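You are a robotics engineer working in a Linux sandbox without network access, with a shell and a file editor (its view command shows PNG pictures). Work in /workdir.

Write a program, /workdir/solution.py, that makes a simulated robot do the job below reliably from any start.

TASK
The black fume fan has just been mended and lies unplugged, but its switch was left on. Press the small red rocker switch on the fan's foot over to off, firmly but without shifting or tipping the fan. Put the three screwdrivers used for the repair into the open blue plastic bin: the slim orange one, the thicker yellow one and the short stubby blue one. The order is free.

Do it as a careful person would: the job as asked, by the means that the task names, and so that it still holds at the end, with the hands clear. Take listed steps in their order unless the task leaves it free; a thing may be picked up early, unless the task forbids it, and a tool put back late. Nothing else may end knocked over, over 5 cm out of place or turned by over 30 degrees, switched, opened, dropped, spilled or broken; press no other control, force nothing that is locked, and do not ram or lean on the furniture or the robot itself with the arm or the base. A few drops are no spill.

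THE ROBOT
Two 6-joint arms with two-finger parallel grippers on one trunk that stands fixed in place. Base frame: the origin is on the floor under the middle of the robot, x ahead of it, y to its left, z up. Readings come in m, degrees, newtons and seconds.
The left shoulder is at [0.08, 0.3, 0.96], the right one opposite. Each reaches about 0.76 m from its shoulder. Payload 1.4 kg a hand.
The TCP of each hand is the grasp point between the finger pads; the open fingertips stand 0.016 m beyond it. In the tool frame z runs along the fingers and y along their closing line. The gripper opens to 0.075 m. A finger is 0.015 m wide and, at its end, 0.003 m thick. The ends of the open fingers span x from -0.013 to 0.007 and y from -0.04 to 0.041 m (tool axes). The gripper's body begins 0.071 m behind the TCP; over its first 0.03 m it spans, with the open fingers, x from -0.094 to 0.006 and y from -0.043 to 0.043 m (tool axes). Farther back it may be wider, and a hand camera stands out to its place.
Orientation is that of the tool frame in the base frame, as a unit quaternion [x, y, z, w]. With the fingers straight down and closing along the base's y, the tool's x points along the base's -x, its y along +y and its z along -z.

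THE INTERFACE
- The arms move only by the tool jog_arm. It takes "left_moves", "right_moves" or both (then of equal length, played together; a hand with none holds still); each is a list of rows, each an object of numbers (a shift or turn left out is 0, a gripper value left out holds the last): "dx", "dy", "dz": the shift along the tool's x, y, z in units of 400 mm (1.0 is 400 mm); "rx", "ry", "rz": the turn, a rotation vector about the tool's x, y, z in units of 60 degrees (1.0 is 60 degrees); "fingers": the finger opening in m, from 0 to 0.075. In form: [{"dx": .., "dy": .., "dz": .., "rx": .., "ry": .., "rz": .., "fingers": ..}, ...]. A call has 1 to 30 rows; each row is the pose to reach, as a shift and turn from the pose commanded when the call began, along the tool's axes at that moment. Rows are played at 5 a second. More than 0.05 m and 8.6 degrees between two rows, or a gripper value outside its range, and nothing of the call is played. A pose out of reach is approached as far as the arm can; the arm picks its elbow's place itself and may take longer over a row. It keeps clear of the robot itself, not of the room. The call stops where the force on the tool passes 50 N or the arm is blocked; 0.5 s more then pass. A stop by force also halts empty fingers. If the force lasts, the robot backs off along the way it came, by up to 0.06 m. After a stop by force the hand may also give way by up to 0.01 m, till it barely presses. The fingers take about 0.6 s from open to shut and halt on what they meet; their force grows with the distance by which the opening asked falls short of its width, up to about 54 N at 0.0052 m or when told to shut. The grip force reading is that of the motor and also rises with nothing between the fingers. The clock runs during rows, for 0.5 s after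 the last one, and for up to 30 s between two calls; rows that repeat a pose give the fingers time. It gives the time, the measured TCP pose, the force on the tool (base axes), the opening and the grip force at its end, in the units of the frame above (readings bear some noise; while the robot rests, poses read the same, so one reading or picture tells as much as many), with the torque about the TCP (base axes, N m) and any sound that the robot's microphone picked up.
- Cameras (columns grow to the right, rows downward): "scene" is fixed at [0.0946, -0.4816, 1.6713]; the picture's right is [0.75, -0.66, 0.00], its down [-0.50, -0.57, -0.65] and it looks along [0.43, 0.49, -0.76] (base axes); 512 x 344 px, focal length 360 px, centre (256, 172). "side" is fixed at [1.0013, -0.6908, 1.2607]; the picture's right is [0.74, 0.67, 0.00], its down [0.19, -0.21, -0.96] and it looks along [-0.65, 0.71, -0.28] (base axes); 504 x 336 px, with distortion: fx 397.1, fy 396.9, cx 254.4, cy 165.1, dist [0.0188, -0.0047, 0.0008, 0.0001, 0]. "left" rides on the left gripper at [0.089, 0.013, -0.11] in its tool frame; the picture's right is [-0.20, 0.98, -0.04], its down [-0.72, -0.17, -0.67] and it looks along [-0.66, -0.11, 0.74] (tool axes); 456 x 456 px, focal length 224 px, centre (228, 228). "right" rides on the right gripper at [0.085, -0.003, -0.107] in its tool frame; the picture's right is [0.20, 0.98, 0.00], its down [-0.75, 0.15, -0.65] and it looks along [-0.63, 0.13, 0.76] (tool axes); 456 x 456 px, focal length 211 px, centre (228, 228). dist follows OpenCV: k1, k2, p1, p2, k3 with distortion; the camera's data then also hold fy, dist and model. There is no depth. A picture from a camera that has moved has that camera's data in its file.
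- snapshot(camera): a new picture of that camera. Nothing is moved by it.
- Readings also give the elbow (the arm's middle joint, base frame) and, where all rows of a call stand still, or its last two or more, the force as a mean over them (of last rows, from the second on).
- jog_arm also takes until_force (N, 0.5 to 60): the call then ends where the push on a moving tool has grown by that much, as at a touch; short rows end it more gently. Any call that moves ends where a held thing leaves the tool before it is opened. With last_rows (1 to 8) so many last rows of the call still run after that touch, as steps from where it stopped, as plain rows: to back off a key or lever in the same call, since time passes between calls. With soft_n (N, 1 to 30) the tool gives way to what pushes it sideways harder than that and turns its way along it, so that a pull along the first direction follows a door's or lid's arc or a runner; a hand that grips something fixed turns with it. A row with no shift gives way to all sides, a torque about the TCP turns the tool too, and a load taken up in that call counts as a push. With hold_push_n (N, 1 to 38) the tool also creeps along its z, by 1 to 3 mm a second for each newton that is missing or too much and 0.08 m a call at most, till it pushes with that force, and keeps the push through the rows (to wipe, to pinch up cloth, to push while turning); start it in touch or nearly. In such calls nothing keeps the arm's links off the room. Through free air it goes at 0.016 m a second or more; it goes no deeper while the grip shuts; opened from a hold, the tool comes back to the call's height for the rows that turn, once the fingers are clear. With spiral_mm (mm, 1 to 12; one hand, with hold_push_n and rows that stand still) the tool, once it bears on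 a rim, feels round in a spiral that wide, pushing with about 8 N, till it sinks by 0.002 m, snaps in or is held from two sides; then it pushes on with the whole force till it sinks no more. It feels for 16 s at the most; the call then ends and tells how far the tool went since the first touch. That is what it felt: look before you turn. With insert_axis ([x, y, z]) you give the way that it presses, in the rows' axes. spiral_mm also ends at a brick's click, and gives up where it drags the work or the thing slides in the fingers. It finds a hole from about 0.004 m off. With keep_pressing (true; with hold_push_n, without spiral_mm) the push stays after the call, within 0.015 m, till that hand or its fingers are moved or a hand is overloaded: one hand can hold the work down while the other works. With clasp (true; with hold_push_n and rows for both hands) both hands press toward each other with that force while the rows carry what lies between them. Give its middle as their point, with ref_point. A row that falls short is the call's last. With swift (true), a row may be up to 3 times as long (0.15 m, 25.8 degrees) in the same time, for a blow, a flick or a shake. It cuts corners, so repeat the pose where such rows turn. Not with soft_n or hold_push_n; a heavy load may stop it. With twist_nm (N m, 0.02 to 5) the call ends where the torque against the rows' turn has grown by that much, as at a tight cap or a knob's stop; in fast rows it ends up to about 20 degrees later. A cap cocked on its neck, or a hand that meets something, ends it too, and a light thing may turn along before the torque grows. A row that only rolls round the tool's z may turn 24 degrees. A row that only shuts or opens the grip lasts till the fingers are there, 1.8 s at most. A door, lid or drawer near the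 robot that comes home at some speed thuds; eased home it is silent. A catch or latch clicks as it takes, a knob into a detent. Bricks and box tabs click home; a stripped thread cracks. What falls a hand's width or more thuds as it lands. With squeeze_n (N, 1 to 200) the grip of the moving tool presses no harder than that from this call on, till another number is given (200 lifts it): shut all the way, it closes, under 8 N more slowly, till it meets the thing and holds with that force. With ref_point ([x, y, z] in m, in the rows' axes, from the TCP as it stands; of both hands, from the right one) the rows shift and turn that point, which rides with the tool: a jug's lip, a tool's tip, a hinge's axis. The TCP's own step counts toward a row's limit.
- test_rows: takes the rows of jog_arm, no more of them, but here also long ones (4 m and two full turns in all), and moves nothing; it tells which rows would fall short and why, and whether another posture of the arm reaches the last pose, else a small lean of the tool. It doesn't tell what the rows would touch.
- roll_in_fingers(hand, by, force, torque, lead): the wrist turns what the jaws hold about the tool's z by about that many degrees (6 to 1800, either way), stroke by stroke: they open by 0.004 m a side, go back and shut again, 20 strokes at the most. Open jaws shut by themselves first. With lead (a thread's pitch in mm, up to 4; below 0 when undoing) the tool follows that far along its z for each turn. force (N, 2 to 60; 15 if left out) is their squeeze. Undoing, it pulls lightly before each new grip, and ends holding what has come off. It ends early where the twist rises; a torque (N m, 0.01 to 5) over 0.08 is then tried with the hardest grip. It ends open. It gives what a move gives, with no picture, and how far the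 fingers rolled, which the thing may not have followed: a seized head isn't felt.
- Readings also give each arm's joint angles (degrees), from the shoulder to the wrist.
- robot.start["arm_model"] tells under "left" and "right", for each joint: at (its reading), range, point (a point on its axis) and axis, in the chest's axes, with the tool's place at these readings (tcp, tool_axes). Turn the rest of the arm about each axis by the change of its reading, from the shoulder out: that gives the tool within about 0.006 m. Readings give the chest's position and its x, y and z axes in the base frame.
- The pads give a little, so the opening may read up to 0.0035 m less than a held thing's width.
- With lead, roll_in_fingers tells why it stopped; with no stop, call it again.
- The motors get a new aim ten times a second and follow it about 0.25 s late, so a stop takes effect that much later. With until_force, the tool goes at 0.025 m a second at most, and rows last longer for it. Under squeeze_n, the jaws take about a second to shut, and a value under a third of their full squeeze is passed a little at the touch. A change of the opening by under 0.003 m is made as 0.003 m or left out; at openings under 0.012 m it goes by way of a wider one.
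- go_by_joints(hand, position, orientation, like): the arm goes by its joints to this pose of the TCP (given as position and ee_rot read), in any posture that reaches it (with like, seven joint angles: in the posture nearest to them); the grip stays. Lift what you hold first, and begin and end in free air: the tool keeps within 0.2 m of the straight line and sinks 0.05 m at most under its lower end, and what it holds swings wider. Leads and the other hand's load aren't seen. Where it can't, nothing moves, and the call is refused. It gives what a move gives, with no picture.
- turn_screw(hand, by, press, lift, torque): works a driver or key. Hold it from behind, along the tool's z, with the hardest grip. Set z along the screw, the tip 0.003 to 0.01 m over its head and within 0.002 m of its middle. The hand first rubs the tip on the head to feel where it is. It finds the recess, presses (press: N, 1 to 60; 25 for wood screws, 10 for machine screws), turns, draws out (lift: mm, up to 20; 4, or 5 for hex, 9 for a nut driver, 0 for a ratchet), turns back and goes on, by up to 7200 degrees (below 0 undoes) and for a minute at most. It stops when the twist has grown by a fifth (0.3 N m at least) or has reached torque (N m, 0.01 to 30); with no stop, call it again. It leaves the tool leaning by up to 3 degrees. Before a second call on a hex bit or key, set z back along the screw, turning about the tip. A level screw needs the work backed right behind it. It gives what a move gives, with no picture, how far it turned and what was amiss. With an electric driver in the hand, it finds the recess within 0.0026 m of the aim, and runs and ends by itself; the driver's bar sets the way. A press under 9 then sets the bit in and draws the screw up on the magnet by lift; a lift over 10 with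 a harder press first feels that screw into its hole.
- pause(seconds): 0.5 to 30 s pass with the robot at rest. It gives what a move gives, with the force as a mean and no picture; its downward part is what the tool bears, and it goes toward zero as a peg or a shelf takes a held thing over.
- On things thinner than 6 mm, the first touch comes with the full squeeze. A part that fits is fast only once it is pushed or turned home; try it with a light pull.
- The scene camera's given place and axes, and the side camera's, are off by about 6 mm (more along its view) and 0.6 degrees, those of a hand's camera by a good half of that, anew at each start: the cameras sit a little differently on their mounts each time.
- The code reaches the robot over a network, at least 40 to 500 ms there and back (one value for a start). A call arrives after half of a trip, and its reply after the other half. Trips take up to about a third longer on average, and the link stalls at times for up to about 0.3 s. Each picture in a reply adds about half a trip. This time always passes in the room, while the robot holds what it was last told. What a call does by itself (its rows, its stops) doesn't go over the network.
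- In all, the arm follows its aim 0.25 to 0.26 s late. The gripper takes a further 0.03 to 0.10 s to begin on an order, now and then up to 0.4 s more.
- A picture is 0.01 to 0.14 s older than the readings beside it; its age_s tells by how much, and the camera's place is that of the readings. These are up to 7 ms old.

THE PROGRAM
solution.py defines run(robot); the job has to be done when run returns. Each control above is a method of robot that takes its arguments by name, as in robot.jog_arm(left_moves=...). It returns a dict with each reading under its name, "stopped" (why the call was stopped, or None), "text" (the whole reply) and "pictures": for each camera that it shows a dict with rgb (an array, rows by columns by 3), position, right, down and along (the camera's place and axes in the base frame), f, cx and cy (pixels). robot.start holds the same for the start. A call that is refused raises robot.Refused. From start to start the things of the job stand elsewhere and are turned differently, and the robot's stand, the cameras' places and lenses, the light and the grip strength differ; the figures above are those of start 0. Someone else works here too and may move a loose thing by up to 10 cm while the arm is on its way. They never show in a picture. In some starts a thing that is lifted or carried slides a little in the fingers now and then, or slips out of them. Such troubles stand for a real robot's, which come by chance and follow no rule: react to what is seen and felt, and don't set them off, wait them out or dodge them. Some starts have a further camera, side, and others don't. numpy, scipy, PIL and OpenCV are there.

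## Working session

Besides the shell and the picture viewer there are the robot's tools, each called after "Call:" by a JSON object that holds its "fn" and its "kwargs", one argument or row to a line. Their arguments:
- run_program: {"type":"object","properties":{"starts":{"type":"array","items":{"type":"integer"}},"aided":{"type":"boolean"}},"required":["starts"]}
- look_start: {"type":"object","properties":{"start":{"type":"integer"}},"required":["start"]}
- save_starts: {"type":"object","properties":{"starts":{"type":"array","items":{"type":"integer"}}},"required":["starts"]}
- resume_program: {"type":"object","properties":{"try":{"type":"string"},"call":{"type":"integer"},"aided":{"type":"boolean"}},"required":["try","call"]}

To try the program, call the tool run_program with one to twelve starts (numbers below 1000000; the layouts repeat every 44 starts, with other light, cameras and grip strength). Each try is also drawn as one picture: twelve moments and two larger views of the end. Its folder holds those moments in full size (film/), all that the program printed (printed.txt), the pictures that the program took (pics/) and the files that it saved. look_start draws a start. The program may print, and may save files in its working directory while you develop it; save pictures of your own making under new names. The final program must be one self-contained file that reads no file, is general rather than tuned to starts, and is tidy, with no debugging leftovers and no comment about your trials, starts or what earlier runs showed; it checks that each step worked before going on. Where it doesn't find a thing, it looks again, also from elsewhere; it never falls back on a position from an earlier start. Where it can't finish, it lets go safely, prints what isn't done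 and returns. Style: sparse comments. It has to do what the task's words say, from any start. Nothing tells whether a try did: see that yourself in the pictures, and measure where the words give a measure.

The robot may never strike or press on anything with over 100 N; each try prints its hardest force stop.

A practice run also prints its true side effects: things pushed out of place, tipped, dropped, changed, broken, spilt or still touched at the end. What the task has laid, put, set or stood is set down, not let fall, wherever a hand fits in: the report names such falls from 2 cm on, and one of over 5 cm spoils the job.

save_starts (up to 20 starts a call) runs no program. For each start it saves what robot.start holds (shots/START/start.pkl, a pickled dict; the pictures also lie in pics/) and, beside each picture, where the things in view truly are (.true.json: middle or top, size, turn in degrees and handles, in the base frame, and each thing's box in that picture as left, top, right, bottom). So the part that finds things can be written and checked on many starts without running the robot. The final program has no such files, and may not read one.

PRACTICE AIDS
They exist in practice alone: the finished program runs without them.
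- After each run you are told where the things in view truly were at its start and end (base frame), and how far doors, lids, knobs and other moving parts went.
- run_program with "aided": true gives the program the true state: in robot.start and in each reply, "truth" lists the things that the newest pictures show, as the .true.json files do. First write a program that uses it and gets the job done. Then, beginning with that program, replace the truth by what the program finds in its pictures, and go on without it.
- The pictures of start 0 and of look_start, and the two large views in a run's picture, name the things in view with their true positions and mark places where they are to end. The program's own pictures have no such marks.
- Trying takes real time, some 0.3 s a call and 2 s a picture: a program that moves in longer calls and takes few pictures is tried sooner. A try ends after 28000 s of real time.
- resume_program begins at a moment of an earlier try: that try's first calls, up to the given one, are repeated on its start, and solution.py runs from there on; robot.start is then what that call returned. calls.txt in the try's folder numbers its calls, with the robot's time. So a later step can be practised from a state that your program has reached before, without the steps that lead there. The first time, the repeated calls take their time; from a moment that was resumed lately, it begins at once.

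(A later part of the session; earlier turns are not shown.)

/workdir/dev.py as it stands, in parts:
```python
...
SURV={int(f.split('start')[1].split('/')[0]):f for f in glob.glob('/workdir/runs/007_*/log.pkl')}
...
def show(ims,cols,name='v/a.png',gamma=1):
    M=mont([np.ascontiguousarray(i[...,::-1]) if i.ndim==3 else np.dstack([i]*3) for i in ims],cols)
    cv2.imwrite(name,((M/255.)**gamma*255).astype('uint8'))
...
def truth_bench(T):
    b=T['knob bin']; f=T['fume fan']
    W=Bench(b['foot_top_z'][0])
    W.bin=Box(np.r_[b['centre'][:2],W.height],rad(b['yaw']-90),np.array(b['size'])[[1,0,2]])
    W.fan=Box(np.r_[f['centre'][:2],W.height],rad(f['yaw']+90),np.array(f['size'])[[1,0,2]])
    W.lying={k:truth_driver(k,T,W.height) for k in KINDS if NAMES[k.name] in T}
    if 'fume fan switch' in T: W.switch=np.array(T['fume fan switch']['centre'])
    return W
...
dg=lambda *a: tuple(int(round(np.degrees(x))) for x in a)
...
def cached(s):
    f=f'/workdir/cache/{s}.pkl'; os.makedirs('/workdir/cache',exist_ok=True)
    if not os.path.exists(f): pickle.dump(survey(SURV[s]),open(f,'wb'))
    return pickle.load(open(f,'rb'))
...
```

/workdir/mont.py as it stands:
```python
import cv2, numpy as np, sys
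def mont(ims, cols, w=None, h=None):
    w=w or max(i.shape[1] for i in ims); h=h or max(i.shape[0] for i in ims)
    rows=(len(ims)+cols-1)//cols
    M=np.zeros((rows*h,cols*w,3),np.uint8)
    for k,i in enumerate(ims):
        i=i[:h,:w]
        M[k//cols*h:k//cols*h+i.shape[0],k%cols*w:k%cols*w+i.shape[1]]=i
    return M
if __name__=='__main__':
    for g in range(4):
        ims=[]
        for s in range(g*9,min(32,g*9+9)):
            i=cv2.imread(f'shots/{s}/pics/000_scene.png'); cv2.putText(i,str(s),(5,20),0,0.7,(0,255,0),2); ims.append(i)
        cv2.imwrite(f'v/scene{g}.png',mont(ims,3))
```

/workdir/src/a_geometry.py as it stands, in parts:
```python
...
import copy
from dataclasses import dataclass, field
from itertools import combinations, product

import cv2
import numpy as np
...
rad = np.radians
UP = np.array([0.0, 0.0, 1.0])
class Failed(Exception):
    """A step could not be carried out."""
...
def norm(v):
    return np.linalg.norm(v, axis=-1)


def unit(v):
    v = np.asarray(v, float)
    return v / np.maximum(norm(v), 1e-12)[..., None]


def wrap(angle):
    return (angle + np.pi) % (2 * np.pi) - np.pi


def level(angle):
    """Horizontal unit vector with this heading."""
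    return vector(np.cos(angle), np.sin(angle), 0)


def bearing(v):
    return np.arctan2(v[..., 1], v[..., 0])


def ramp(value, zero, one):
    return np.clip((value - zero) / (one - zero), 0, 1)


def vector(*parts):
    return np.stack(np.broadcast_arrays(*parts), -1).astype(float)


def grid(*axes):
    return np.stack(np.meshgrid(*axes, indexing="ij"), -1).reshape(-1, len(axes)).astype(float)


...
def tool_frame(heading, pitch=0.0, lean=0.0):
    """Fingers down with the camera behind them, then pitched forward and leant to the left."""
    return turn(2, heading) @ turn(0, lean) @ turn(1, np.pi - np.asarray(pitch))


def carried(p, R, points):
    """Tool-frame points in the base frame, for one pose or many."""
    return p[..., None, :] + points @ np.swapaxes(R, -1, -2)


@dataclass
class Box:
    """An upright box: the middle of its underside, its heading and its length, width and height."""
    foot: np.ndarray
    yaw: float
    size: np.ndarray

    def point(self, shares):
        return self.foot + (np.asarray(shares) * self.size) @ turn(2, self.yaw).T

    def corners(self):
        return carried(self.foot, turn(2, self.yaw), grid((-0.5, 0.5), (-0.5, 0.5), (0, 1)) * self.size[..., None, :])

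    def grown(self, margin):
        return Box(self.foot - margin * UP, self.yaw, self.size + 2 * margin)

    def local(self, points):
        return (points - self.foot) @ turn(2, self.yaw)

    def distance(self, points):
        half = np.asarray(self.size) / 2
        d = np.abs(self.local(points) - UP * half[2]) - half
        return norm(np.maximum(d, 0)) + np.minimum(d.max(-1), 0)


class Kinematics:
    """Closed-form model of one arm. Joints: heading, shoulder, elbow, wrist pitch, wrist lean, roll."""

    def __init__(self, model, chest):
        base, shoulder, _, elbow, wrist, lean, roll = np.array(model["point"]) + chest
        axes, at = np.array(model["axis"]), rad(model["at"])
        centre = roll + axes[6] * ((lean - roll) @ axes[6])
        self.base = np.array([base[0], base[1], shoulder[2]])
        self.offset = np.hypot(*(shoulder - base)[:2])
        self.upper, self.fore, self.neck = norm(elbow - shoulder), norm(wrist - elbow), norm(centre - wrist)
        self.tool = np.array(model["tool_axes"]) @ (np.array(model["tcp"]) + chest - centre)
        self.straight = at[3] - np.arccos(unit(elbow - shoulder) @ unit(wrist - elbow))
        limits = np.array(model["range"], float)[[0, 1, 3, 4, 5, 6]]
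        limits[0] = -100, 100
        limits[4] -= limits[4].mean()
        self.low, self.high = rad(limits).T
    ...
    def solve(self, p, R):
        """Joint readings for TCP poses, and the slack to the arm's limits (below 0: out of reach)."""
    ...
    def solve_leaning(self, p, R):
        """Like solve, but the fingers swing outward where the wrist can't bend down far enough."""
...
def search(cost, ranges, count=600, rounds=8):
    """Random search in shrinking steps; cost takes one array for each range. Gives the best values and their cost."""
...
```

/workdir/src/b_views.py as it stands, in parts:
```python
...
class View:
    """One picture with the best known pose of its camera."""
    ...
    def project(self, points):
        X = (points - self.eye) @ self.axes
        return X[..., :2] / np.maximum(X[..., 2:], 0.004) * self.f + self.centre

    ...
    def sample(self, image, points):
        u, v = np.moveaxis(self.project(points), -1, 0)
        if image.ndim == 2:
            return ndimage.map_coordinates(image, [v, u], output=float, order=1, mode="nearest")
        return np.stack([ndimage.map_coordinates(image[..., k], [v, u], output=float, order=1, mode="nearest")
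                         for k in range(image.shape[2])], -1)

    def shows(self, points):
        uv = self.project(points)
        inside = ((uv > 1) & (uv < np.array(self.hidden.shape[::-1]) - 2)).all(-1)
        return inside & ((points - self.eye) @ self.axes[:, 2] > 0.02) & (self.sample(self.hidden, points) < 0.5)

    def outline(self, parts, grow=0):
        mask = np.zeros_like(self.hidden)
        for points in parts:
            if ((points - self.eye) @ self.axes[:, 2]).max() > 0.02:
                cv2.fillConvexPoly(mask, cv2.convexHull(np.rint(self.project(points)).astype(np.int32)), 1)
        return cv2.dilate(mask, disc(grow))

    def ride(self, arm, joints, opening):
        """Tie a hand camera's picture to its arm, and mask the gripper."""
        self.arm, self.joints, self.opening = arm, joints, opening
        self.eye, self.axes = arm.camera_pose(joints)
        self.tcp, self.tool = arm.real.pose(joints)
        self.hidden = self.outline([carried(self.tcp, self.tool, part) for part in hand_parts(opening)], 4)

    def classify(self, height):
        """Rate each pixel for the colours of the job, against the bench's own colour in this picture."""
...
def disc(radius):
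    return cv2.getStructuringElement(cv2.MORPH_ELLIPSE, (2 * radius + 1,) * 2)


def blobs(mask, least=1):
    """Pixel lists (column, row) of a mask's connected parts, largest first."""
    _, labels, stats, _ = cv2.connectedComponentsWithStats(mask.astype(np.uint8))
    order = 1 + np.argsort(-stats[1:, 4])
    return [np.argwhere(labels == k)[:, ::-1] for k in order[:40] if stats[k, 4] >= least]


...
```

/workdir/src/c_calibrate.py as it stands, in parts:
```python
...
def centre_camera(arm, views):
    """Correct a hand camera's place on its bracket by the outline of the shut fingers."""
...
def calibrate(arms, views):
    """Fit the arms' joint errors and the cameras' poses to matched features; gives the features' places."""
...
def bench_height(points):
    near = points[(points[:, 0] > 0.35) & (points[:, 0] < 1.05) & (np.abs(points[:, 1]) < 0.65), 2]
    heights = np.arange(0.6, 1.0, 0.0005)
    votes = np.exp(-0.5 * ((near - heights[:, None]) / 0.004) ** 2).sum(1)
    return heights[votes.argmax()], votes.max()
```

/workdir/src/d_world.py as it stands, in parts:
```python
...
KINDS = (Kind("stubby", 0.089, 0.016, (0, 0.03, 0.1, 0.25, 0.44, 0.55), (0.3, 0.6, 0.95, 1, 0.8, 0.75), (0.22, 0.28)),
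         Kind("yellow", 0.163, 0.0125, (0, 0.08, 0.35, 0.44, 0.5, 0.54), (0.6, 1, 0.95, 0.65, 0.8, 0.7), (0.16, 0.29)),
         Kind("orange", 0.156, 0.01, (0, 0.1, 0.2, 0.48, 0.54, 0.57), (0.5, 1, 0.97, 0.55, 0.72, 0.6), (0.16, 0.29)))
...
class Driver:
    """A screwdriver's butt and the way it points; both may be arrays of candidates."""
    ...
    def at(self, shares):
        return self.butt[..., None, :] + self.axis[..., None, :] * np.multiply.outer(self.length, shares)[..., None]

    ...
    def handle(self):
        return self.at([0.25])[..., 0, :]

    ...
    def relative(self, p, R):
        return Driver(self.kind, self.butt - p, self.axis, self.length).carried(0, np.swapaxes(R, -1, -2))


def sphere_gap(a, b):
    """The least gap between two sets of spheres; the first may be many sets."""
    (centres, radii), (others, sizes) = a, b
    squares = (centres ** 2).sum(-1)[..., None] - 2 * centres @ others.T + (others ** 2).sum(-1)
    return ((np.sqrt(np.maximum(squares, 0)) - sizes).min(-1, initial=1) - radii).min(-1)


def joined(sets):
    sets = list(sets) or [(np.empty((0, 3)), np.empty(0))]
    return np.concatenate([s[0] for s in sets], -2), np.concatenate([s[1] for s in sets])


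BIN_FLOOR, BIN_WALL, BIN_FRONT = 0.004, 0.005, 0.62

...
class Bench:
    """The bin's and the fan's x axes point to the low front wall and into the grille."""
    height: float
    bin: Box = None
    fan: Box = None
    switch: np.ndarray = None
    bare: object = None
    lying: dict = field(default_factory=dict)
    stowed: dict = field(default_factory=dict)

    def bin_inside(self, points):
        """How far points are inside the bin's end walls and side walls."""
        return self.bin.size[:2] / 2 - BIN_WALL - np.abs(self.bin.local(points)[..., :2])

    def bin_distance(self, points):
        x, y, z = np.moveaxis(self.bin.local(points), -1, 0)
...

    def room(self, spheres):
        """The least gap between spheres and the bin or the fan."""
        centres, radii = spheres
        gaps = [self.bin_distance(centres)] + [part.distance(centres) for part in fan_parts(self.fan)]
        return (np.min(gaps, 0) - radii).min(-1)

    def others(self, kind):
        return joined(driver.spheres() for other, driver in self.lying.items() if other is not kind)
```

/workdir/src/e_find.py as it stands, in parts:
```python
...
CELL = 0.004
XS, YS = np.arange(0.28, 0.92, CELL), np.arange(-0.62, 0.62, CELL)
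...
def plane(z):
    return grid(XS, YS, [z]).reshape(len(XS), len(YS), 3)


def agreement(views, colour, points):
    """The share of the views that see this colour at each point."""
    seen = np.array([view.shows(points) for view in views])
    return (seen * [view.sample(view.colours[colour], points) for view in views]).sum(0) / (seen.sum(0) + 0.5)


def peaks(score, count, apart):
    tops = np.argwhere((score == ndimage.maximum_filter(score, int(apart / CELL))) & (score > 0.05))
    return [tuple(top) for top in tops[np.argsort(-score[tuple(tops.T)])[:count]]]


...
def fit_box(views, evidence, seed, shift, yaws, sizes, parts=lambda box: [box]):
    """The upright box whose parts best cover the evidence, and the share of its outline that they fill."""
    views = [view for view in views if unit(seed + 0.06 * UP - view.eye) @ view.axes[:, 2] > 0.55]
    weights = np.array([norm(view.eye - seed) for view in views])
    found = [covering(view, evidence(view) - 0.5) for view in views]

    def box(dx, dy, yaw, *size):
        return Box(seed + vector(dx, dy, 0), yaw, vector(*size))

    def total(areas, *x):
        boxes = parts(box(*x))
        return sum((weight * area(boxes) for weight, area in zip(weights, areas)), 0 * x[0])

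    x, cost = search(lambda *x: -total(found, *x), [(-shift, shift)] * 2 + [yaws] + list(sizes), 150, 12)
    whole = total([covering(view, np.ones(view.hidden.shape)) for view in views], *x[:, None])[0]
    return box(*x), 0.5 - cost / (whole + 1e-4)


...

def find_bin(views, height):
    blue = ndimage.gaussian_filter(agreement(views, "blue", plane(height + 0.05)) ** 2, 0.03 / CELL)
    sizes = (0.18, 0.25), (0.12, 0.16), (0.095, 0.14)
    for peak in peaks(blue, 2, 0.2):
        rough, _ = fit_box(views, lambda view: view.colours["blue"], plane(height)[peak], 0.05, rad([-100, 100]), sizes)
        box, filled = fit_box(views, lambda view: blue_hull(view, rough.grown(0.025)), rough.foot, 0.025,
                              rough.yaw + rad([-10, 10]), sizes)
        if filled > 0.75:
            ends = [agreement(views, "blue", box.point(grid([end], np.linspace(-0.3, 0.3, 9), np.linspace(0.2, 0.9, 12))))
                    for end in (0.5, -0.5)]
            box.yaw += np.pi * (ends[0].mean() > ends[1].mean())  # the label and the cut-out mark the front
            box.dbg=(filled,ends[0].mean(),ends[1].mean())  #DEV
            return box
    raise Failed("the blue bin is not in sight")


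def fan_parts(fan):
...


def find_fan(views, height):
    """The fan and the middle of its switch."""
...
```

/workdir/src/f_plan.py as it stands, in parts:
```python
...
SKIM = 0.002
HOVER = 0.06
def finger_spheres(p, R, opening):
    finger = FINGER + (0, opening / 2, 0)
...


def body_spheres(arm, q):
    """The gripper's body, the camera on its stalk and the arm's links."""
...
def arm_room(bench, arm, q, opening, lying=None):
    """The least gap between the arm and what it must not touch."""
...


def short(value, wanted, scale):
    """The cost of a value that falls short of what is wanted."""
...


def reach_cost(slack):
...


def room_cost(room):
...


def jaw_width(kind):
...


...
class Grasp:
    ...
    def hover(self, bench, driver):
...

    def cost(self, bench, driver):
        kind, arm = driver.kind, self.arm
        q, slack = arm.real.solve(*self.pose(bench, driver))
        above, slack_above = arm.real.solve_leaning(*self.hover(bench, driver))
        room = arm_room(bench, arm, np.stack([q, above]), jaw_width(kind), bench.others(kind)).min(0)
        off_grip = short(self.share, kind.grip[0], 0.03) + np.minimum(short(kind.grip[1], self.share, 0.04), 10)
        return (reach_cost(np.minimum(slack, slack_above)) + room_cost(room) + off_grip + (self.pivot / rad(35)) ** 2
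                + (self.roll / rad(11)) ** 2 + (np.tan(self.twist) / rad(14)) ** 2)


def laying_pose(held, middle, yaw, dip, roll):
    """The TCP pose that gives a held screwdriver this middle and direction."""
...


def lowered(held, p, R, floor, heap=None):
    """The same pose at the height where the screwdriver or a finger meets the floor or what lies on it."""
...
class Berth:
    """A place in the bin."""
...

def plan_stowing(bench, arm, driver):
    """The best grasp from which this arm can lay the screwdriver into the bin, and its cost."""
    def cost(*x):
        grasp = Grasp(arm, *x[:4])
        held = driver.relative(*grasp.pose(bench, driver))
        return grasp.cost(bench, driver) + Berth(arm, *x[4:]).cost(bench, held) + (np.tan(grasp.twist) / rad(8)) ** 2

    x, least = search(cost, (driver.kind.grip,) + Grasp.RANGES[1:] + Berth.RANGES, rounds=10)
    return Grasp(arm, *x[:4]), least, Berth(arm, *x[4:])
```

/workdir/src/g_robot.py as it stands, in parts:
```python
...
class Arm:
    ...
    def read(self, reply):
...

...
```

```bash
cd /workdir && python - <<'E'
s=open('src/e_find.py').read()
s=s.replace('''            ends = [agreement(views, "blue", box.point(grid([end], np.linspace(-0.3, 0.3, 9), np.linspace(0.2, 0.9, 12))))
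                    for end in (0.5, -0.5)]
''','''            facing = sorted(views, key=lambda view: -abs(unit(view.eye - box.foot) @ level(box.yaw)))
            facing = [view for view in facing if view.shows(box.corners()).sum() > 5][:4]
            ends = [agreement(facing, "blue", box.point(grid([end], np.linspace(-0.3, 0.3, 9), np.linspace(0.2, 0.9, 12))))
                    for end in (0.49, -0.49)]
''')
s+='''

def handle_match(views, driver):
    """How much better the handle's outline holds its colour than the ground around it does, from -1 to 1."""
    kind = driver.kind
    end, step = kind.stations[-1], 0.003 / kind.length
    shares = np.linspace(step, end - step, 8)
    radii = np.interp(shares, kind.stations, kind.girths) * kind.radius
    inner = [(share, side * (r - 0.002)) for share, r in zip(shares, radii) for side in (-1, 0, 1)]
    outer = [(share, side * (r + gap)) for share, r in zip(shares, radii) for side in (-1, 1) for gap in (0.003, 0.008)]
    outer += product((-3 * step, -step, end + step, end + 3 * step), (-0.006, 0.006))
    marks, inside = np.array(inner + outer), np.arange(len(inner + outer)) < len(inner)
    spine = driver.at(marks[:, 0])
    held = seen = 0
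    for view in views:
        points = spine + unit(np.cross(driver.axis, driver.handle - view.eye))[..., None, :] * marks[:, 1:]
        shown = view.shows(points)
        held, seen = held + shown * view.sample(view.colours[kind.name], points), seen + shown
    colour = held / np.maximum(seen, 1)
    within, around = (colour[..., part].sum(-1) / np.maximum((seen[..., part] > 0).sum(-1), 0.7 * part.sum())
                      for part in (inside, ~inside))
    return within - around


def shaft_contrast(views, driver):
    """How clearly a thin straight line runs on from the handle."""
    shares, offsets = np.linspace(0.63, 0.95, 14), np.arange(-0.012, 0.0121, 0.001)
    sideways = offsets[:, None] + np.linspace(-0.008, 0.008, 7)[:, None, None] * ramp(shares, 0.5, 1)
    contrasts = [0]
    for view in views:
        points = driver.at(shares) + sideways[..., None] * unit(np.cross(driver.axis, driver.handle - view.eye))
        if view.shows(points).mean() > 0.7:
            tone = view.sample(view.log, points)
            left, right = tone[:, 5:-5] - tone[:, :-10], tone[:, 5:-5] - tone[:, 10:]
            ridge = np.minimum(norm(left), norm(right)) - 0.5 * norm(left - right)
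            contrasts.append(np.median(ridge, -1).max())
    return min(np.mean(contrasts), 0.25)


def fit_driver(views, kind, handle, shift, yaws):
    """The screwdriver that best fits the views near this place of its handle, and how well it does."""
    def driver(dx, dy, yaw, scale):
        length = kind.length * scale
        return Driver(kind, handle + vector(dx, dy, 0) - level(yaw) * np.asarray(length / 4)[..., None], level(yaw), length)

    x, cost = search(lambda *x: 0.5 * (x[3] - 1) ** 2 - handle_match(views, driver(*x)),
                     [(-shift, shift)] * 2 + [yaws, (0.88, 1.12)], 120, 8)
    return driver(*x), -cost


def find_driver(views, bench, kind):
    """The screwdriver of this kind that lies on the bench, or None."""
    views = [view.without(bench.solids()) for view in views]
    points = plane(bench.height + kind.radius)
    colour = agreement(views, kind.name, points)
    spots = ndimage.gaussian_filter(colour, 0.008 / CELL) - ndimage.gaussian_filter(colour, 0.03 / CELL)
    if kind.name == "stubby":
        spots *= ramp(ndimage.gaussian_filter(agreement(views, "blue", points), 0.012 / CELL), 0.03, 0.12)
    found = []
    for peak in peaks(spots, 4, 0.07):
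        near = sorted((view for view in views if view.shows(points[peak][None])[0]),
                      key=lambda view: norm(view.eye - points[peak]) / view.f)[:6]
        if len(near) > 1:
            first, _ = fit_driver(near, kind, points[peak], 0.012, (0, 2 * np.pi))
            for yaw in bearing(first.axis) + np.array([0, np.pi]):
                driver, match = fit_driver(near, kind, first.handle, 0.025, yaw + rad([-25, 25]))
                found.append((match + 1.5 * shaft_contrast(near, driver), driver))
                driver.dbg=(match,found[-1][0]-match)  #DEV
    find_driver.all=sorted(found,key=lambda e:-e[0])  #DEV
    score, driver = max(found, key=lambda entry: entry[0], default=(0, None))
    return driver if score > 0.5 else None
'''
open('src/e_find.py','w').write(s)
s=open('src/b_views.py').read()
s=s.replace('''    def ride(self''','''    def without(self, parts):
        """A copy in which these solids hide what they cover."""
        other = copy.copy(self)
        other.hidden = self.hidden | self.outline(parts, 2)
        return other

    def ride(self''')
open('src/b_views.py','w').write(s)
s=open('src/d_world.py').read()
s=s.replace('''    def room(self''','''    def solids(self):
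        return [box.corners() for box in [self.bin] + fan_parts(self.fan)]

    def room(self''')
open('src/d_world.py','w').write(s)
E
cat > t9.py <<'E'
from dev import *
for s in (map(int,sys.argv[1:]) if sys.argv[1:] else sorted(SURV)):
    arms,V,T,X=cached(s); W=truth_bench(T); h=bench_height(X)[0]
    for v in V: v.classify(h)
    B=Bench(h,find_bin(V,h),*find_fan(V,h)); t=time.time()
    o=f'{s:2} {dg(wrap(B.bin.yaw-W.bin.yaw))[0]} {abs(B.bin.dbg[1]-B.bin.dbg[2]):.2f}'
    for k in KINDS:
        d=find_driver(V,B,k); tr=W.lying[k]; A=find_driver.all
        if d is None: o+=f' | NONE {A[:1]}'; continue
        rev=[a for a,e in A if norm(e.handle-d.handle)<.03 and e.axis@d.axis<.7]; oth=[a for a,e in A if norm(e.handle-d.handle)>.03]
        o+=f' | {((d.handle-tr.handle)[:2]*1e3).round()} {dg(wrap(bearing(d.axis)-bearing(tr.axis)))[0]} L{(d.length-tr.length)*1e3:.0f} {d.dbg[0]:.2f}+{d.dbg[1]:.2f} r{max(rev+[0]):.2f} o{max(oth+[0]):.2f}'
    print(o,f'{time.time()-t:.0f}s')
E
OMP_NUM_THREADS=1 python t9.py
```

```text
 1 1 0.07 | [-6. -3.] 2 L5 0.66+0.28 r0.69 o0.46 | [-8. -4.] 0 L9 0.81+0.38 r0.74 o0.29 | [-6. -4.] 3 L-2 0.86+0.38 r0.77 o0.56 3s
 2 0 0.04 | [-3. -1.] -8 L-1 0.69+0.37 r0.74 o0.23 | [-6. -3.] 1 L-6 0.72+0.38 r0.69 o0.70 | [-2.  1.] -2 L-6 0.79+0.37 r0.71 o0.58 3s
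 5 -1 0.22 | [-8. -6.] -2 L5 0.71+0.38 r0.76 o0.60 | [-15.  -7.] 0 L0 0.76+0.38 r0.66 o0.28 | [-12.  -7.] 2 L-13 0.78+0.37 r0.68 o0.82 3s
 6 1 0.26 | [-0. 11.] 7 L1 0.59+0.38 r0.59 o0.27 | [-5.  8.] 1 L-8 0.73+0.28 r0.65 o0.71 | [2. 9.] 0 L-8 0.80+0.36 r0.70 o0.72 3s
 8 2 0.37 | [-1.  2.] -6 L9 0.72+0.37 r0.67 o0.37 | [-7.  5.] 2 L-0 0.81+0.38 r0.72 o0.61 | [-6.  5.] 1 L-3 0.81+0.38 r0.69 o0.62 3s
 9 -1 0.35 | [ 7. -1.] -13 L3 0.59+0.38 r0.56 o0.57 | [3. 4.] 1 L-4 0.72+0.26 r0.64 o0.33 | [7. 6.] 0 L-7 0.91+0.38 r0.77 o0.47 3s
10 0 0.35 | [ 1. -1.] -5 L-1 0.61+0.13 r0.65 o0.60 | [-8. -1.] 0 L-7 0.61+0.36 r0.59 o0.54 | [1. 3.] -2 L-6 0.84+0.37 r0.71 o0.46 3s
11 -1 0.42 | [-10.  -4.] 2 L0 0.54+0.38 r0.54 o0.59 | [-17.  -7.] 0 L-9 0.69+0.37 r0.60 o0.56 | [-16. -11.] 1 L-2 0.65+0.28 r0.59 o0.63 3s
12 -1 0.22 | [-2.  3.] 1 L3 0.68+0.38 r0.65 o0.71 | [-7.  4.] 1 L-5 0.80+0.38 r0.73 o0.78 | [-7.  2.] 2 L-13 0.79+0.32 r0.69 o0.64 3s
14 0 0.45 | [-0. -1.] 7 L1 0.59+0.38 r0.60 o0.66 | [-6. -2.] -1 L-5 0.67+0.37 r0.61 o0.59 | [-1.  4.] -2 L-6 0.72+0.25 r0.58 o0.59 3s
16 1 0.37 | [-1. -2.] -5 L9 0.66+0.38 r0.63 o0.46 | [-9. -2.] 1 L1 0.81+0.37 r0.74 o0.65 | [-0. -2.] 1 L2 0.72+0.33 r0.67 o0.44 3s
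24 0 0.37 | [-2.  2.] 10 L12 0.60+0.38 r0.59 o0.51 | [-7. -2.] 1 L-3 0.80+0.38 r0.73 o0.63 | [ 1. -0.] -2 L-9 0.73+0.22 r0.65 o0.74 3s
```

```bash
cd /workdir && python - <<'E'
s=open('src/e_find.py').read()
a=s.index('            facing = sorted'); b=s.index('            return box\n')
s=s[:a]+'''            ends = [Box(box.foot, box.yaw + half_turn, box.size) for half_turn in (0, np.pi)]
            for e in ends: e.dbg=[filled]+[front_marks(views, b) for b in ends]  #DEV
            return max(ends, key=lambda end: front_marks(views, end))
'''+s[b+len('            return box\n'):]
s=s.replace('def find_bin(','''def front_marks(views, box):
    """How much of a label is seen on this end from outside, and of a cut-out from inside."""
    marks = [0]
    for view in views:
        outside = unit(view.eye - box.point((0.5, 0, 0.5))) @ level(box.yaw)
        points = box.point(grid([0.5], np.linspace(-0.3, 0.3, 9), np.linspace(0, 0.2, 4) + (0.25 if outside > 0 else 0.7)))
        if abs(outside) > 0.25:
            marks.extend(1 - view.sample(view.colours["blue"], points)[view.shows(points)])
    return np.mean(marks)


def find_bin(''')
open('src/e_find.py','w').write(s)
E
cat > t10.py <<'E'
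from dev import *
ims=[]
for s in sorted(SURV):
    arms,V,T,X=cached(s); W=truth_bench(T); h=bench_height(X)[0]
    for v in V: v.classify(h)
    B=Bench(h,find_bin(V,h),*find_fan(V,h)); print(s,dg(wrap(B.bin.yaw-W.bin.yaw)),np.array(B.bin.dbg)*100,end='; ')
    U=[v.without(B.solids()) for v in V]; P=plane(h)
    seen=np.array([v.shows(P) for v in U])[...,None]
    ims.append(((seen*[v.sample(v.rgb,P) for v in U]).sum(0)/np.maximum(seen.sum(0),1)).astype('uint8')[::-1,::-1])
    ims.append((agreement(U,'wood',P)*255).astype('uint8')[::-1,::-1])
show(ims,4)
E
OMP_NUM_THREADS=1 python t10.py
```

```text
1 (1,) [96.2 81.5  0. ]; 2 (0,) [96.7 87.1 23.2]; 5 (-1,) [96.2  0.  76.7]; 6 (1,) [97.4  0.  79.4]; 8 (2,) [96.  88.8  0. ]; 9 (-1,) [97.1  0.  79.1]; 10 (0,) [96.6  0.  86.2]; 11 (-1,) [96.9 97.8  0. ]; 12 (-1,) [96.2 92.9 13. ]; 14 (0,) [97.6 96.6  0. ]; 16 (1,) [97.5  0.  80.5]; 24 (0,) [94.1 86.4  0.7]; 
```

View /workdir/v/a.png

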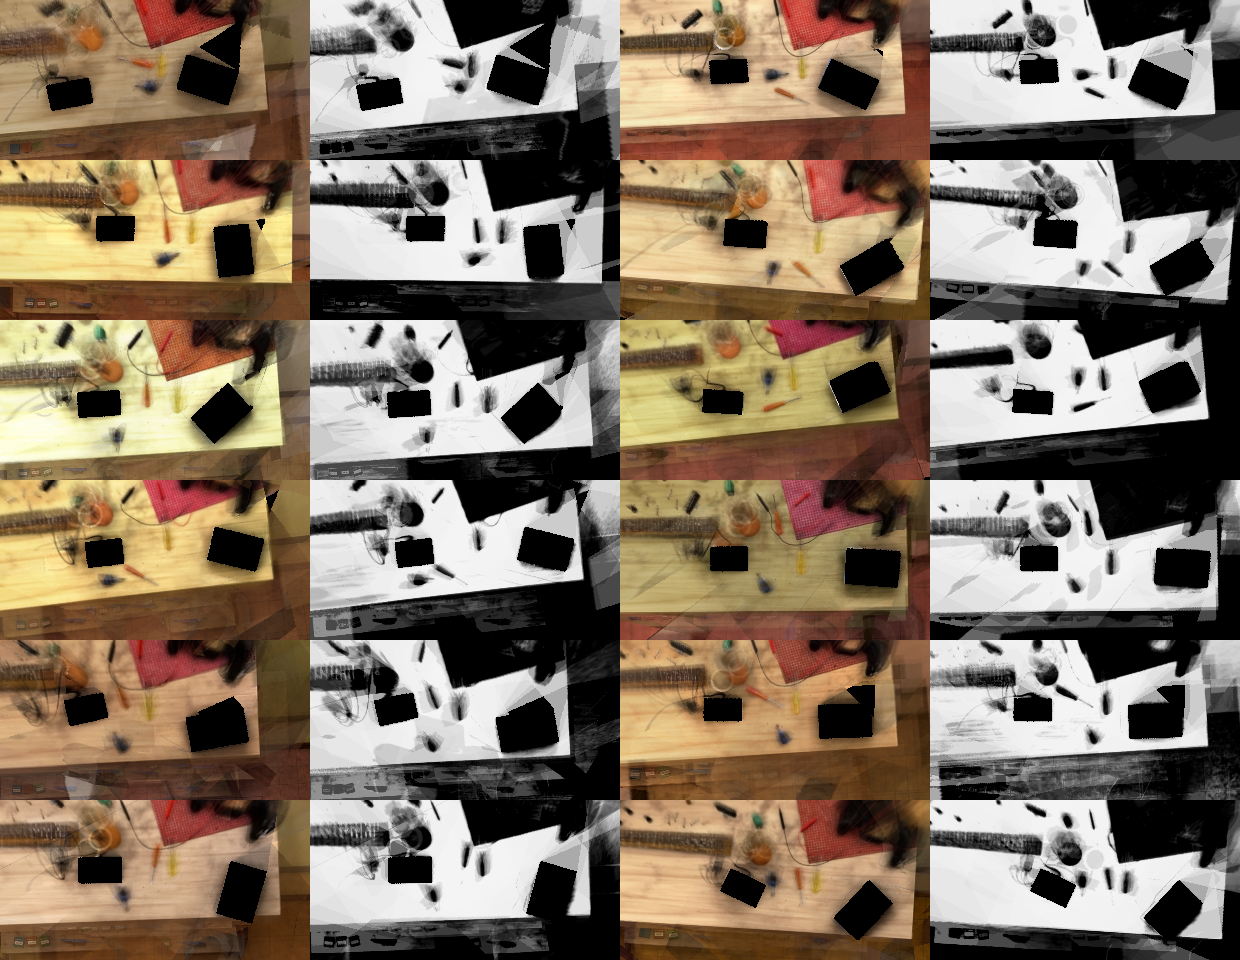

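```bash
cd /workdir && cat >> src/e_find.py <<'E'


def on_map(image, points):
    cells = np.moveaxis((points[..., :2] - (XS[0], YS[0])) / CELL, -1, 0)
    return ndimage.map_coordinates(image, cells, output=float, order=1)


def map_bench(views, bench):
    """Note the bench's extent, where it is bare, and spheres that stand for other things on it."""
    views = [view.without(bench.solids()) for view in views]
    wood = np.array([agreement(views, "wood", plane(bench.height + z)) for z in (0, 0.02, 0.04)])
    bench.bare = cv2.morphologyEx(np.uint8(wood[0] > 0.7), cv2.MORPH_OPEN, disc(3))
    bench.extent = np.zeros_like(bench.bare)
    for patch in blobs(bench.bare)[:1]:
        cv2.fillConvexPoly(bench.extent, cv2.convexHull(patch.astype(np.int32)), 1)
    sheets = cv2.dilate(cv2.erode(np.uint8(wood[0] < 0.3), disc(17)), disc(28))
    spots = plane(bench.height)[::4, ::4][((wood.max(0) < 0.15) & (bench.extent > sheets))[::4, ::4]]
    spots = spots[(bench.bin.distance(spots) > 0.12) & (bench.fan.distance(spots) > 0.015)]
    bench.clutter = np.vstack([spots + 0.015 * UP, spots + 0.042 * UP])
E
python - <<'E'
s=open('/workdir/src/d_world.py').read()
s=s.replace('''    bare: object = None
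''','''    extent: np.ndarray = None
    bare: np.ndarray = None
    clutter: np.ndarray = None
''')
s=s.replace('0.004, 0.005, 0.62','0.004, 0.003, 0.6')
a=s.index('    def others(')
s=s[:a]+'''    def others(self, kind, near):
        """Spheres for the other screwdrivers, and for the clutter near a point."""
        clutter = self.clutter[np.argsort(norm(self.clutter - near))[:50]]
        return joined([(clutter, np.full(len(clutter), 0.012))]
                      + [driver.spheres() for other, driver in self.lying.items() if other is not kind])

    def note(self, driver):
        """Take down where a screwdriver lies; the bench under it counts as bare."""
        self.lying[driver.kind] = driver
        under = norm(plane(self.height)[..., None, :] - driver.spheres()[0]).min(-1) < 0.045
        self.bare = self.bare | (under & self.extent)
'''
open('/workdir/src/d_world.py','w').write(s)
s=open('/workdir/src/e_find.py').read()
s=s.replace("for peak in peaks(spots, 4, 0.07):","for peak in peaks(spots * bench.extent, 4, 0.07):")
open('/workdir/src/e_find.py','w').write(s)
s=open('/workdir/src/f_plan.py').read()
s=s.replace("bench.others(kind)).min(0)","bench.others(kind, driver.handle.reshape(-1, 3).mean(0))).min(0)")
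a=s.index('def plan_stowing')
s=s[:a]+'''@dataclass
class Spot:
    """A place on the bench at which a screwdriver is taken anew."""
    arm: object
    x: float
    y: float
    yaw: float
    roll: float

    RANGES = (0.38, 0.68), (-0.25, 0.15), rad([-180, 200]), rad([-35, 35])

    def pose(self, bench, held):
        return lowered(held, *laying_pose(held, vector(self.x, self.y, 0), self.yaw, rad(2), self.roll), bench.height)

    def cost(self, bench, held, next_grasp):
        arm, kind = self.arm, held.kind
        p, R = self.pose(bench, held)
        laid = held.carried(p, R)
        spheres, others = laid.spheres(), bench.others(kind, p.mean(0))
        q, slack = arm.real.solve_leaning(np.stack([p, p + HOVER * UP]), np.stack([R] * 2))
        room = arm_room(bench, arm, q, jaw_width(kind), others).min(0)
        bare, edge = (on_map(CELL * ndimage.distance_transform_edt(area), spheres[0]) - spheres[1]
                      for area in (bench.bare, bench.extent))
        free = np.min([bare.min(-1), sphere_gap(spheres, others), bench.room(spheres)], 0)
        onward = np.min([replace(next_grasp, twist=twist).cost(bench, laid) for twist in [next_grasp.twist]], 0)
        return (reach_cost(slack.min(0)) + room_cost(room - 0.01) + room_cost(free - 0.01) + (self.roll / rad(11)) ** 2
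                + short(edge[..., :6].min(-1), 0.06, 0.012) + onward)


def plan_berth(bench, arm, held):
    x, cost = search(lambda *x: Berth(arm, *x).cost(bench, held), Berth.RANGES)
    return Berth(arm, *x), cost


def plan_spot(bench, arm, held, next_grasp):
    x, cost = search(lambda *x: Spot(arm, *x).cost(bench, held, next_grasp), Spot.RANGES)
    return Spot(arm, *x), cost


def plan_grasp(bench, arm, driver):
    """The best grasp by this arm, whatever follows it."""
    x, cost = search(lambda *x: Grasp(arm, *x).cost(bench, driver), Grasp.RANGES)
    return Grasp(arm, *x), cost


def plan_stowing(bench, arm, driver, in_place=True):
    """The grasp that serves best to lay a screwdriver into the bin: where it lies, or if it could lie anywhere."""
    def cost(*x):
        grasp = Grasp(arm, *x[:4])
        held = driver.relative(*grasp.pose(bench, driver))
        taking = grasp.cost(bench, driver) if in_place else (grasp.pivot / rad(35)) ** 2
        return taking + Berth(arm, *x[4:]).cost(bench, held)

    rolls = rad([-18, 18]) if in_place else (0, 0)
    x, least = min((search(cost, (driver.kind.grip, rad([-20, 45]), rolls, (twist, twist)) + Berth.RANGES, 400, 10)
                    for twist in (0, np.pi)), key=itemgetter(1))
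    return Grasp(arm, *x[:4]), least


def plan_way(bench, arm, goal, opening):
    """Joint waypoints to a goal, over what stands between, by raising the arm at the shoulder."""
    raises = grid(*[rad([0, 4, 8, 13, 19, 26, 34, 44])] * 2)[:, :, None] * np.eye(6)[1]
    ways = np.stack([arm.goal + 0 * raises[:, 0], arm.goal - raises[:, 0], goal - raises[:, 1], goal + 0 * raises[:, 0]], 1)
    q = np.concatenate([np.linspace(ways[:, k], ways[:, k + 1], count, axis=1) for k, count in enumerate((10, 30, 10))], 1)
    p, R = arm.real.pose(q)
    low = joined([finger_spheres(p, R, opening)] + ([arm.held.carried(p, R).spheres()] if arm.held else []))
    room = np.min([arm_room(bench, arm, q, opening, bench.others(None, p[0, 0])), bench.room(low),
                   (low[0][..., 2] - low[1]).min(-1) - bench.height - 0.01], 0)
    cost = short(room, 0.04, 0.01).mean(1) + short(room.min(1), 0.03, 0.005) + 2 * raises.sum((1, 2))
    cost += short(q[..., 1].min(1), rad(-35), rad(5))
    best = cost.argmin()
    if room[best].min() < min(room[best, 0], room[best, -1], 0.012) - 0.008:
        raise Failed("there is no clear way for the arm")
    return ways[best, 1:]
'''
open('/workdir/src/f_plan.py','w').write(s)
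s=open('/workdir/src/a_geometry.py').read()
s=s.replace("dataclass, field\n","dataclass, field, replace\n").replace("combinations, product\n","combinations, product\nfrom operator import itemgetter\n")
open('/workdir/src/a_geometry.py','w').write(s)
s=open('/workdir/src/b_views.py').read()
s=s.replace('''    def without(self''','''    def hide(self, spheres):
        centres, radii = spheres
        depths = (centres - self.eye) @ self.axes[:, 2]
        for pixel, depth, radius in zip(np.rint(self.project(centres)).astype(int).tolist(), depths, radii):
            if depth > 0.1:
                cv2.circle(self.hidden, pixel, int(self.f * (radius + 0.02) / depth), 1, -1)

    def without(self''')
open('/workdir/src/b_views.py','w').write(s)
E
cat > src/g_robot.py <<'E'


# ---------------------------------------------------------------- the robot

class Arm:
    """Goal is the posture wanted; aim is the one commanded, which also makes up for the arm's sag."""

    def __init__(self, name, start):
        self.name, self.side = name, 1 if name == "left" else -1
        self.ideal = self.real = Kinematics(start["arm_model"][name], np.array(start["chest position"]))
        self.read(start)
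        self.aim = self.goal = self.joints
        self.held = None

    def read(self, reply):
        self.pose = np.array(reply[f"{self.name}_position"]), Rot.from_quat(reply[f"{self.name}_ee_rot"]).as_matrix()
        self.joints = self.ideal.solve(*self.pose)[0]
        self.opening = reply[f"{self.name}_grip_width"]
        self.force = np.array(reply.get(f"{self.name}_mean force", reply[f"{self.name}_ft_force"]))

    def mount_camera(self, view):
        p, R = self.pose
        self.eye, self.lens = (view.eye - p) @ R, R.T @ view.axes

    def camera_pose(self, joints):
        p, R = self.real.pose(joints)
        return p + R @ self.eye, R @ self.lens

    def posture(self, x, y, z, heading, pitch, lean=0):
        """Joint angles for a pose that is given for the left arm and mirrored for the right."""
        frame = tool_frame(*rad([self.side * heading, pitch, self.side * lean]))
        return self.ideal.solve(np.array([x, self.side * y, z]), frame)[0]

    def line(self, p, R):
        """Joint waypoints along a straight line to a pose."""
        p0, R0 = self.real.pose(self.goal)
        shares = np.linspace(0, 1, 9)[1:, None]
        frames = R0 @ Rot.from_rotvec(shares * Rot.from_matrix(R0.T @ R).as_rotvec()).as_matrix()
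        q, slack = self.real.solve_leaning(p0 + shares * (p - p0), frames)
        if slack.min() < -0.006:
            raise Failed("the arm does not reach that far")
        return q

    @property
    def lag(self):
        """How far the TCP is from its goal."""
        return self.real.pose(self.joints)[0] - self.real.pose(self.goal)[0]


class Robot:
    def __init__(self, api):
        self.api = api
        self.left, self.right = self.arms = [Arm(name, api.start) for name in ("left", "right")]
        self.fixed = [name for name in api.start["pictures"] if name not in ("left", "right")]
        for arm in self.arms:
            arm.mount_camera(View(api.start["pictures"][arm.name]))

    def look(self, camera):
        view = View(self.api.snapshot(camera=camera)["pictures"][camera])
        for arm in sorted(self.arms, key=lambda arm: arm.name != camera):
            if arm.name == camera:
                view.ride(arm, arm.joints, arm.opening)
            else:
                view.hide(joined([body_spheres(arm, arm.joints), finger_spheres(*arm.real.pose(arm.joints), arm.opening)]))
        return view

    def send(self, aims, fingers):
        """One jog_arm call that takes the arms through these postures."""
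        moves = {}
        for arm, q in aims.items():
            (p0, R0), (p, R) = arm.ideal.pose(arm.aim), arm.ideal.pose(q)
            steps = np.c_[(p - p0) @ R0 / 0.4, Rot.from_matrix(R0.T @ R).as_rotvec(degrees=True) / 60]
            grip = {} if fingers is None else {"fingers": float(np.clip(fingers, 0, 0.075))}
            moves[f"{arm.name}_moves"] = [dict(zip(("dx", "dy", "dz", "rx", "ry", "rz"), row), **grip)
                                          for row in steps.tolist()]
        reply = self.api.jog_arm(**moves)
        cut_short = reply["stopped"] or any("out of reach" in key for key in reply)
        for arm in self.arms:
            arm.read(reply)
            if arm in aims:
                arm.aim = arm.joints if cut_short else aims[arm][-1]
        return reply, cut_short

    def move(self, ways, fingers=None, step=0.035):
        """Take each arm through its joint waypoints, by about this step a row, and let it come to rest."""
        paths = {}
        for arm, way in ways.items():
            corners = np.vstack([arm.goal, way]) + (arm.aim - arm.goal)
            q = np.concatenate(np.linspace(corners[:-1], corners[1:], 25, axis=1))
            p, R = arm.ideal.pose(q)
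            turns = Rot.from_matrix(R[:-1].transpose(0, 2, 1) @ R[1:]).magnitude()
            paths[arm] = q, np.r_[0, np.cumsum(np.maximum(norm(np.diff(p, axis=0)) / step, turns / rad(7)) + 1e-9)]
        count = int(np.ceil(max(rows[-1] for _, rows in paths.values())))
        shares = np.r_[np.arange(1, count + 1) / count, 1, 1]
        for part in np.array_split(shares, -(-len(shares) // 30)):
            reply, cut_short = self.send({arm: np.array([np.interp(part * rows[-1], rows, joint) for joint in q.T]).T
                                          for arm, (q, rows) in paths.items()}, fingers)
            if cut_short:
                break
        for arm, way in ways.items():
            arm.goal = np.atleast_2d(way)[-1]
        if cut_short:
            missed = max(norm(arm.lag) for arm in ways)
            for arm in ways:
                arm.goal = arm.aim
            if reply["stopped"] or missed > 0.015:
                raise Failed(f"the arm stopped short ({reply['stopped'] or 'out of reach'})")
        return reply

    def slide(self, arm, p, R, fingers=None, step=0.015):
        return self.move({arm: arm.line(p, R)}, fingers, step)

    def settle(self, arm, within=0.002):
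        """In free air, shift the aim till the arm stands at its goal."""
        for _ in range(2):
            if within < norm(arm.lag) < 0.025:
                sag = np.clip(arm.aim - arm.joints, -0.06, 0.06)
                self.send({arm: np.array([arm.goal + sag] * 2)}, None)

    def grip(self, arm, opening):
        self.send({arm: np.array([arm.aim] * 3)}, opening)
E
cat > src/h_job.py <<'E'


# ---------------------------------------------------------------- the job

PARK = 0.27, 0.36, 1.09, 0, 24
AHEAD = 0.40, 0.28, 1.12, -10, 29
MIDDLE = 0.36, 0.08, 1.12, -10, 29
FORWARD = 0.45, 0.0, 1.11, -20, 37, -14
ACROSS = 0.46, 0.16, 1.11, -100, 10, 33


class Job:
    def __init__(self, api):
        self.robot = Robot(api)
        self.bench = None

    def look(self, camera):
        view = self.robot.look(camera)
        view.classify(self.bench.height)
        return view

    def travel(self, arm, goal, fingers=None):
        """Move one arm through free air, with the other one parked."""
        for other in self.robot.arms:
            if other is not arm:
                self.park(other)
        self.robot.move({arm: plan_way(self.bench, arm, goal, max(arm.opening, fingers or 0))}, fingers)

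    def park(self, arm):
        goal = arm.posture(*PARK)
        if norm(arm.goal - goal) > 0.05:
            self.robot.move({arm: plan_way(self.bench, arm, goal, arm.opening) if self.bench else goal})

    def survey(self):
        robot, views = self.robot, []
        left, right = robot.arms
        for k, stop in enumerate(({left: PARK, right: PARK}, {left: AHEAD, right: MIDDLE}, {right: FORWARD}, {right: ACROSS},
                                  {left: MIDDLE, right: AHEAD}, {left: FORWARD}, {left: ACROSS})):
            robot.move({arm: arm.posture(*pose) for arm, pose in stop.items()}, fingers=0)
            views += [robot.look(camera) for camera in [arm.name for arm in stop] + (robot.fixed if k == 0 else [])]
        robot.move({arm: arm.posture(*PARK) for arm in robot.arms})
        for arm in robot.arms:
            centre_camera(arm, [view for view in views if view.arm is arm])
        height, _ = bench_height(calibrate(robot.arms, views))
        for view in views:
            view.classify(height)
        bench = Bench(height, find_bin(views, height), *find_fan(views, height))
        map_bench(views, bench)
        for kind in KINDS:
            driver = find_driver(views, bench, kind)
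            if driver:
                bench.note(driver)
        self.bench = bench

    def touch_down(self, arm, p, R):
        """Lower the hand till it bears lightly; gives the height at which it does, above the one expected."""
        for depth in (0.008, 0.014, 0.02):
            self.robot.slide(arm, p - depth * UP, R)
            dev('  touch', depth, arm.lag * 1e3, arm.force)  #DEV
            if arm.lag[2] > 0.005:
                break
        return arm.lag[2] - depth

    def pick(self, grasp, kind):
        robot, bench, arm = self.robot, self.bench, grasp.arm
        driver = bench.lying[kind]
        self.travel(arm, arm.real.solve_leaning(*grasp.hover(bench, driver))[0], jaw_width(kind))
        robot.settle(arm)
        seen, match = fit_driver([self.look(arm.name).without(bench.solids())], kind, driver.handle, 0.025,
                                 bearing(driver.axis) + rad([-25, 25]))
        dev('  close', round(match, 2), (seen.handle - driver.handle)[:2] * 1e3, dg(wrap(bearing(seen.axis) - bearing(driver.axis))))  #DEV
        if match < 0.4:
            del bench.lying[kind]
            raise Failed(f"the {kind.name} screwdriver is not where it was")
        bench.note(seen)
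        robot.slide(arm, *grasp.hover(bench, seen))
        p, R = grasp.pose(bench, seen)
        rise = self.touch_down(arm, p - SKIM * UP, R)
        robot.slide(arm, p + rise * UP, R)
        robot.grip(arm, 0)
        arm.held = seen.relative(p, R)
        arm.rise = rise
        del bench.lying[kind]
        dev('  grip', round(arm.opening * 1e3, 1), 'rise', round(rise * 1e3, 1), arm.lag * 1e3)  #DEV
        robot.slide(arm, *grasp.hover(bench, seen))
        self.look(arm.name)
        if arm.opening < 0.002:
            arm.held = None
            raise Failed(f"the {kind.name} screwdriver is not in the hand")

    def lay(self, arm, p, R, above, opening):
        robot = self.robot
        self.travel(arm, arm.real.solve_leaning(p + above * UP, R)[0])
        robot.settle(arm)
        self.look(arm.name)
        robot.slide(arm, p + (arm.rise - 0.003) * UP, R)
        dev('  down', arm.lag * 1e3, arm.force, round(arm.opening * 1e3, 1))  #DEV
        self.look(arm.name)  #DEV
        laid = arm.held.carried(p, R)
        robot.grip(arm, opening)
        arm.held = None
        robot.slide(arm, p + above * UP, R)
        self.look(arm.name)
        return laid

    def stow(self, kind):
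        bench, right = self.bench, self.robot.right
        for relays in range(3):
            driver = bench.lying[kind]
            grasp, cost = plan_stowing(bench, right, driver)
            ideal, least = plan_stowing(bench, right, driver, in_place=False)
            dev(kind.name, f'direct {cost:.1f} {dg(grasp.pivot, grasp.roll, grasp.twist)} ideal {least:.1f} {dg(ideal.pivot, ideal.twist)}')  #DEV
            if cost < least + 2 + 4 * relays:
                break
            grasp, cost = min((plan_grasp(bench, arm, driver) for arm in self.robot.arms), key=itemgetter(1))
            dev(f'  relay {grasp.arm.name} {cost:.1f} {grasp.share:.2f} {dg(grasp.pivot, grasp.roll, grasp.twist)}')  #DEV
            self.pick(grasp, kind)
            spot, cost = plan_spot(bench, grasp.arm, grasp.arm.held, ideal)
            dev(f'  spot {cost:.1f} {spot.x:.2f} {spot.y:.2f} {dg(spot.yaw, spot.roll)}')  #DEV
            laid = self.lay(grasp.arm, *spot.pose(bench, grasp.arm.held), HOVER, jaw_width(kind))
            bench.note(Driver(kind, vector(*laid.butt[:2], bench.height + kind.radius), level(bearing(laid.axis)), laid.length))
        self.pick(grasp, kind)
        berth, cost = plan_berth(bench, right, right.held)
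        dev(f'  berth {cost:.1f} {berth.along:.1f} {berth.across:.1f} {dg(berth.yaw, berth.dip, berth.roll)}')  #DEV
        bench.stowed[kind] = self.lay(right, *berth.pose(bench, right.held), 0.15, right.opening + 0.012)


def run(robot):
    job = Job(robot)
    job.survey()
    for kind in KINDS:
        try:
            job.stow(kind)
        except Failed as reason:
            print(reason)
    for arm in job.robot.arms:
        job.park(arm)
E
cat > dev_tail.py <<'E'


import pickle as _pk, sys as _sys, traceback as _tb
np.set_printoptions(precision=1, suppress=True, linewidth=200)
_TXT, _LOOKS, _S = [], [], {}
dg = lambda *a: tuple(int(round(float(np.degrees(x)))) for x in a)
def dev(*a): _TXT.append(f"[{_S.get('n',0)}] " + ' '.join(map(str, a)))
def _plain(o):
    if isinstance(o, (Bench, Box, Driver, Arm, Kinematics)): return ('@', type(o).__name__, _plain(vars(o)))
    if isinstance(o, View): return ('@', 'View', _plain({k: v for k, v in vars(o).items() if k not in ('log', 'tint', 'colours')}))
    if isinstance(o, Kind): return '@' + o.name
    if isinstance(o, dict): return {_plain(k): _plain(v) for k, v in o.items()}
    if isinstance(o, list): return [_plain(v) for v in o]
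    return o
class _Api:
    def __init__(s, r): s.r = r; s.start = r.start; s.Refused = r.Refused
    def __getattr__(s, k):
        def f(**kw):
            _S['n'] = _S.get('n', 0) + 1
            o = _S['last'] = getattr(s.r, k)(**kw)
            for x in o:
                if (x in ('stopped', 'heard') and o[x]) or 'reach' in x: dev('    !!', x, o[x])
            return o
        return f
_look = Robot.look
def _look2(self, camera):
    v = _look(self, camera); v.name = camera
    tag = '/'.join(f.name for f in _tb.extract_stack()[:-1] if f.name in vars(Job) and f.name != 'look')
    job = _S.get('job')
    _LOOKS.append(dict(tag=tag, n=_S['n'], view=v if 'survey' in tag else _plain(v), bench=_plain(job.bench), truth=_S['last'].get('truth')))
    return v
Robot.look = _look2
_init = Job.__init__
def _init2(self, api): _S['job'] = self; _init(self, api)
Job.__init__ = _init2
_run = run
def run(robot):
    try: _run(_Api(robot))
    except Exception: dev(_tb.format_exc()); print(_tb.format_exc()[-600:])
    finally:
        open('dev.txt', 'w').write('\n'.join(_TXT) + '\n')
        _pk.dump(_plain(_LOOKS), open('looks.pkl', 'wb'))
E
cat > build.py <<'E'
import glob,sys
s=''.join(open(f).read() for f in sorted(glob.glob('/workdir/src/*.py')))
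if 'final' in sys.argv: s=''.join(l for l in s.splitlines(True) if '#DEV' not in l)
else: s+=open('/workdir/dev_tail.py').read()
compile(s,'solution.py','exec'); open('/workdir/solution.py','w').write(s); print(len(s.splitlines()),'lines')
E
python build.py
```

```text
1239 lines
```

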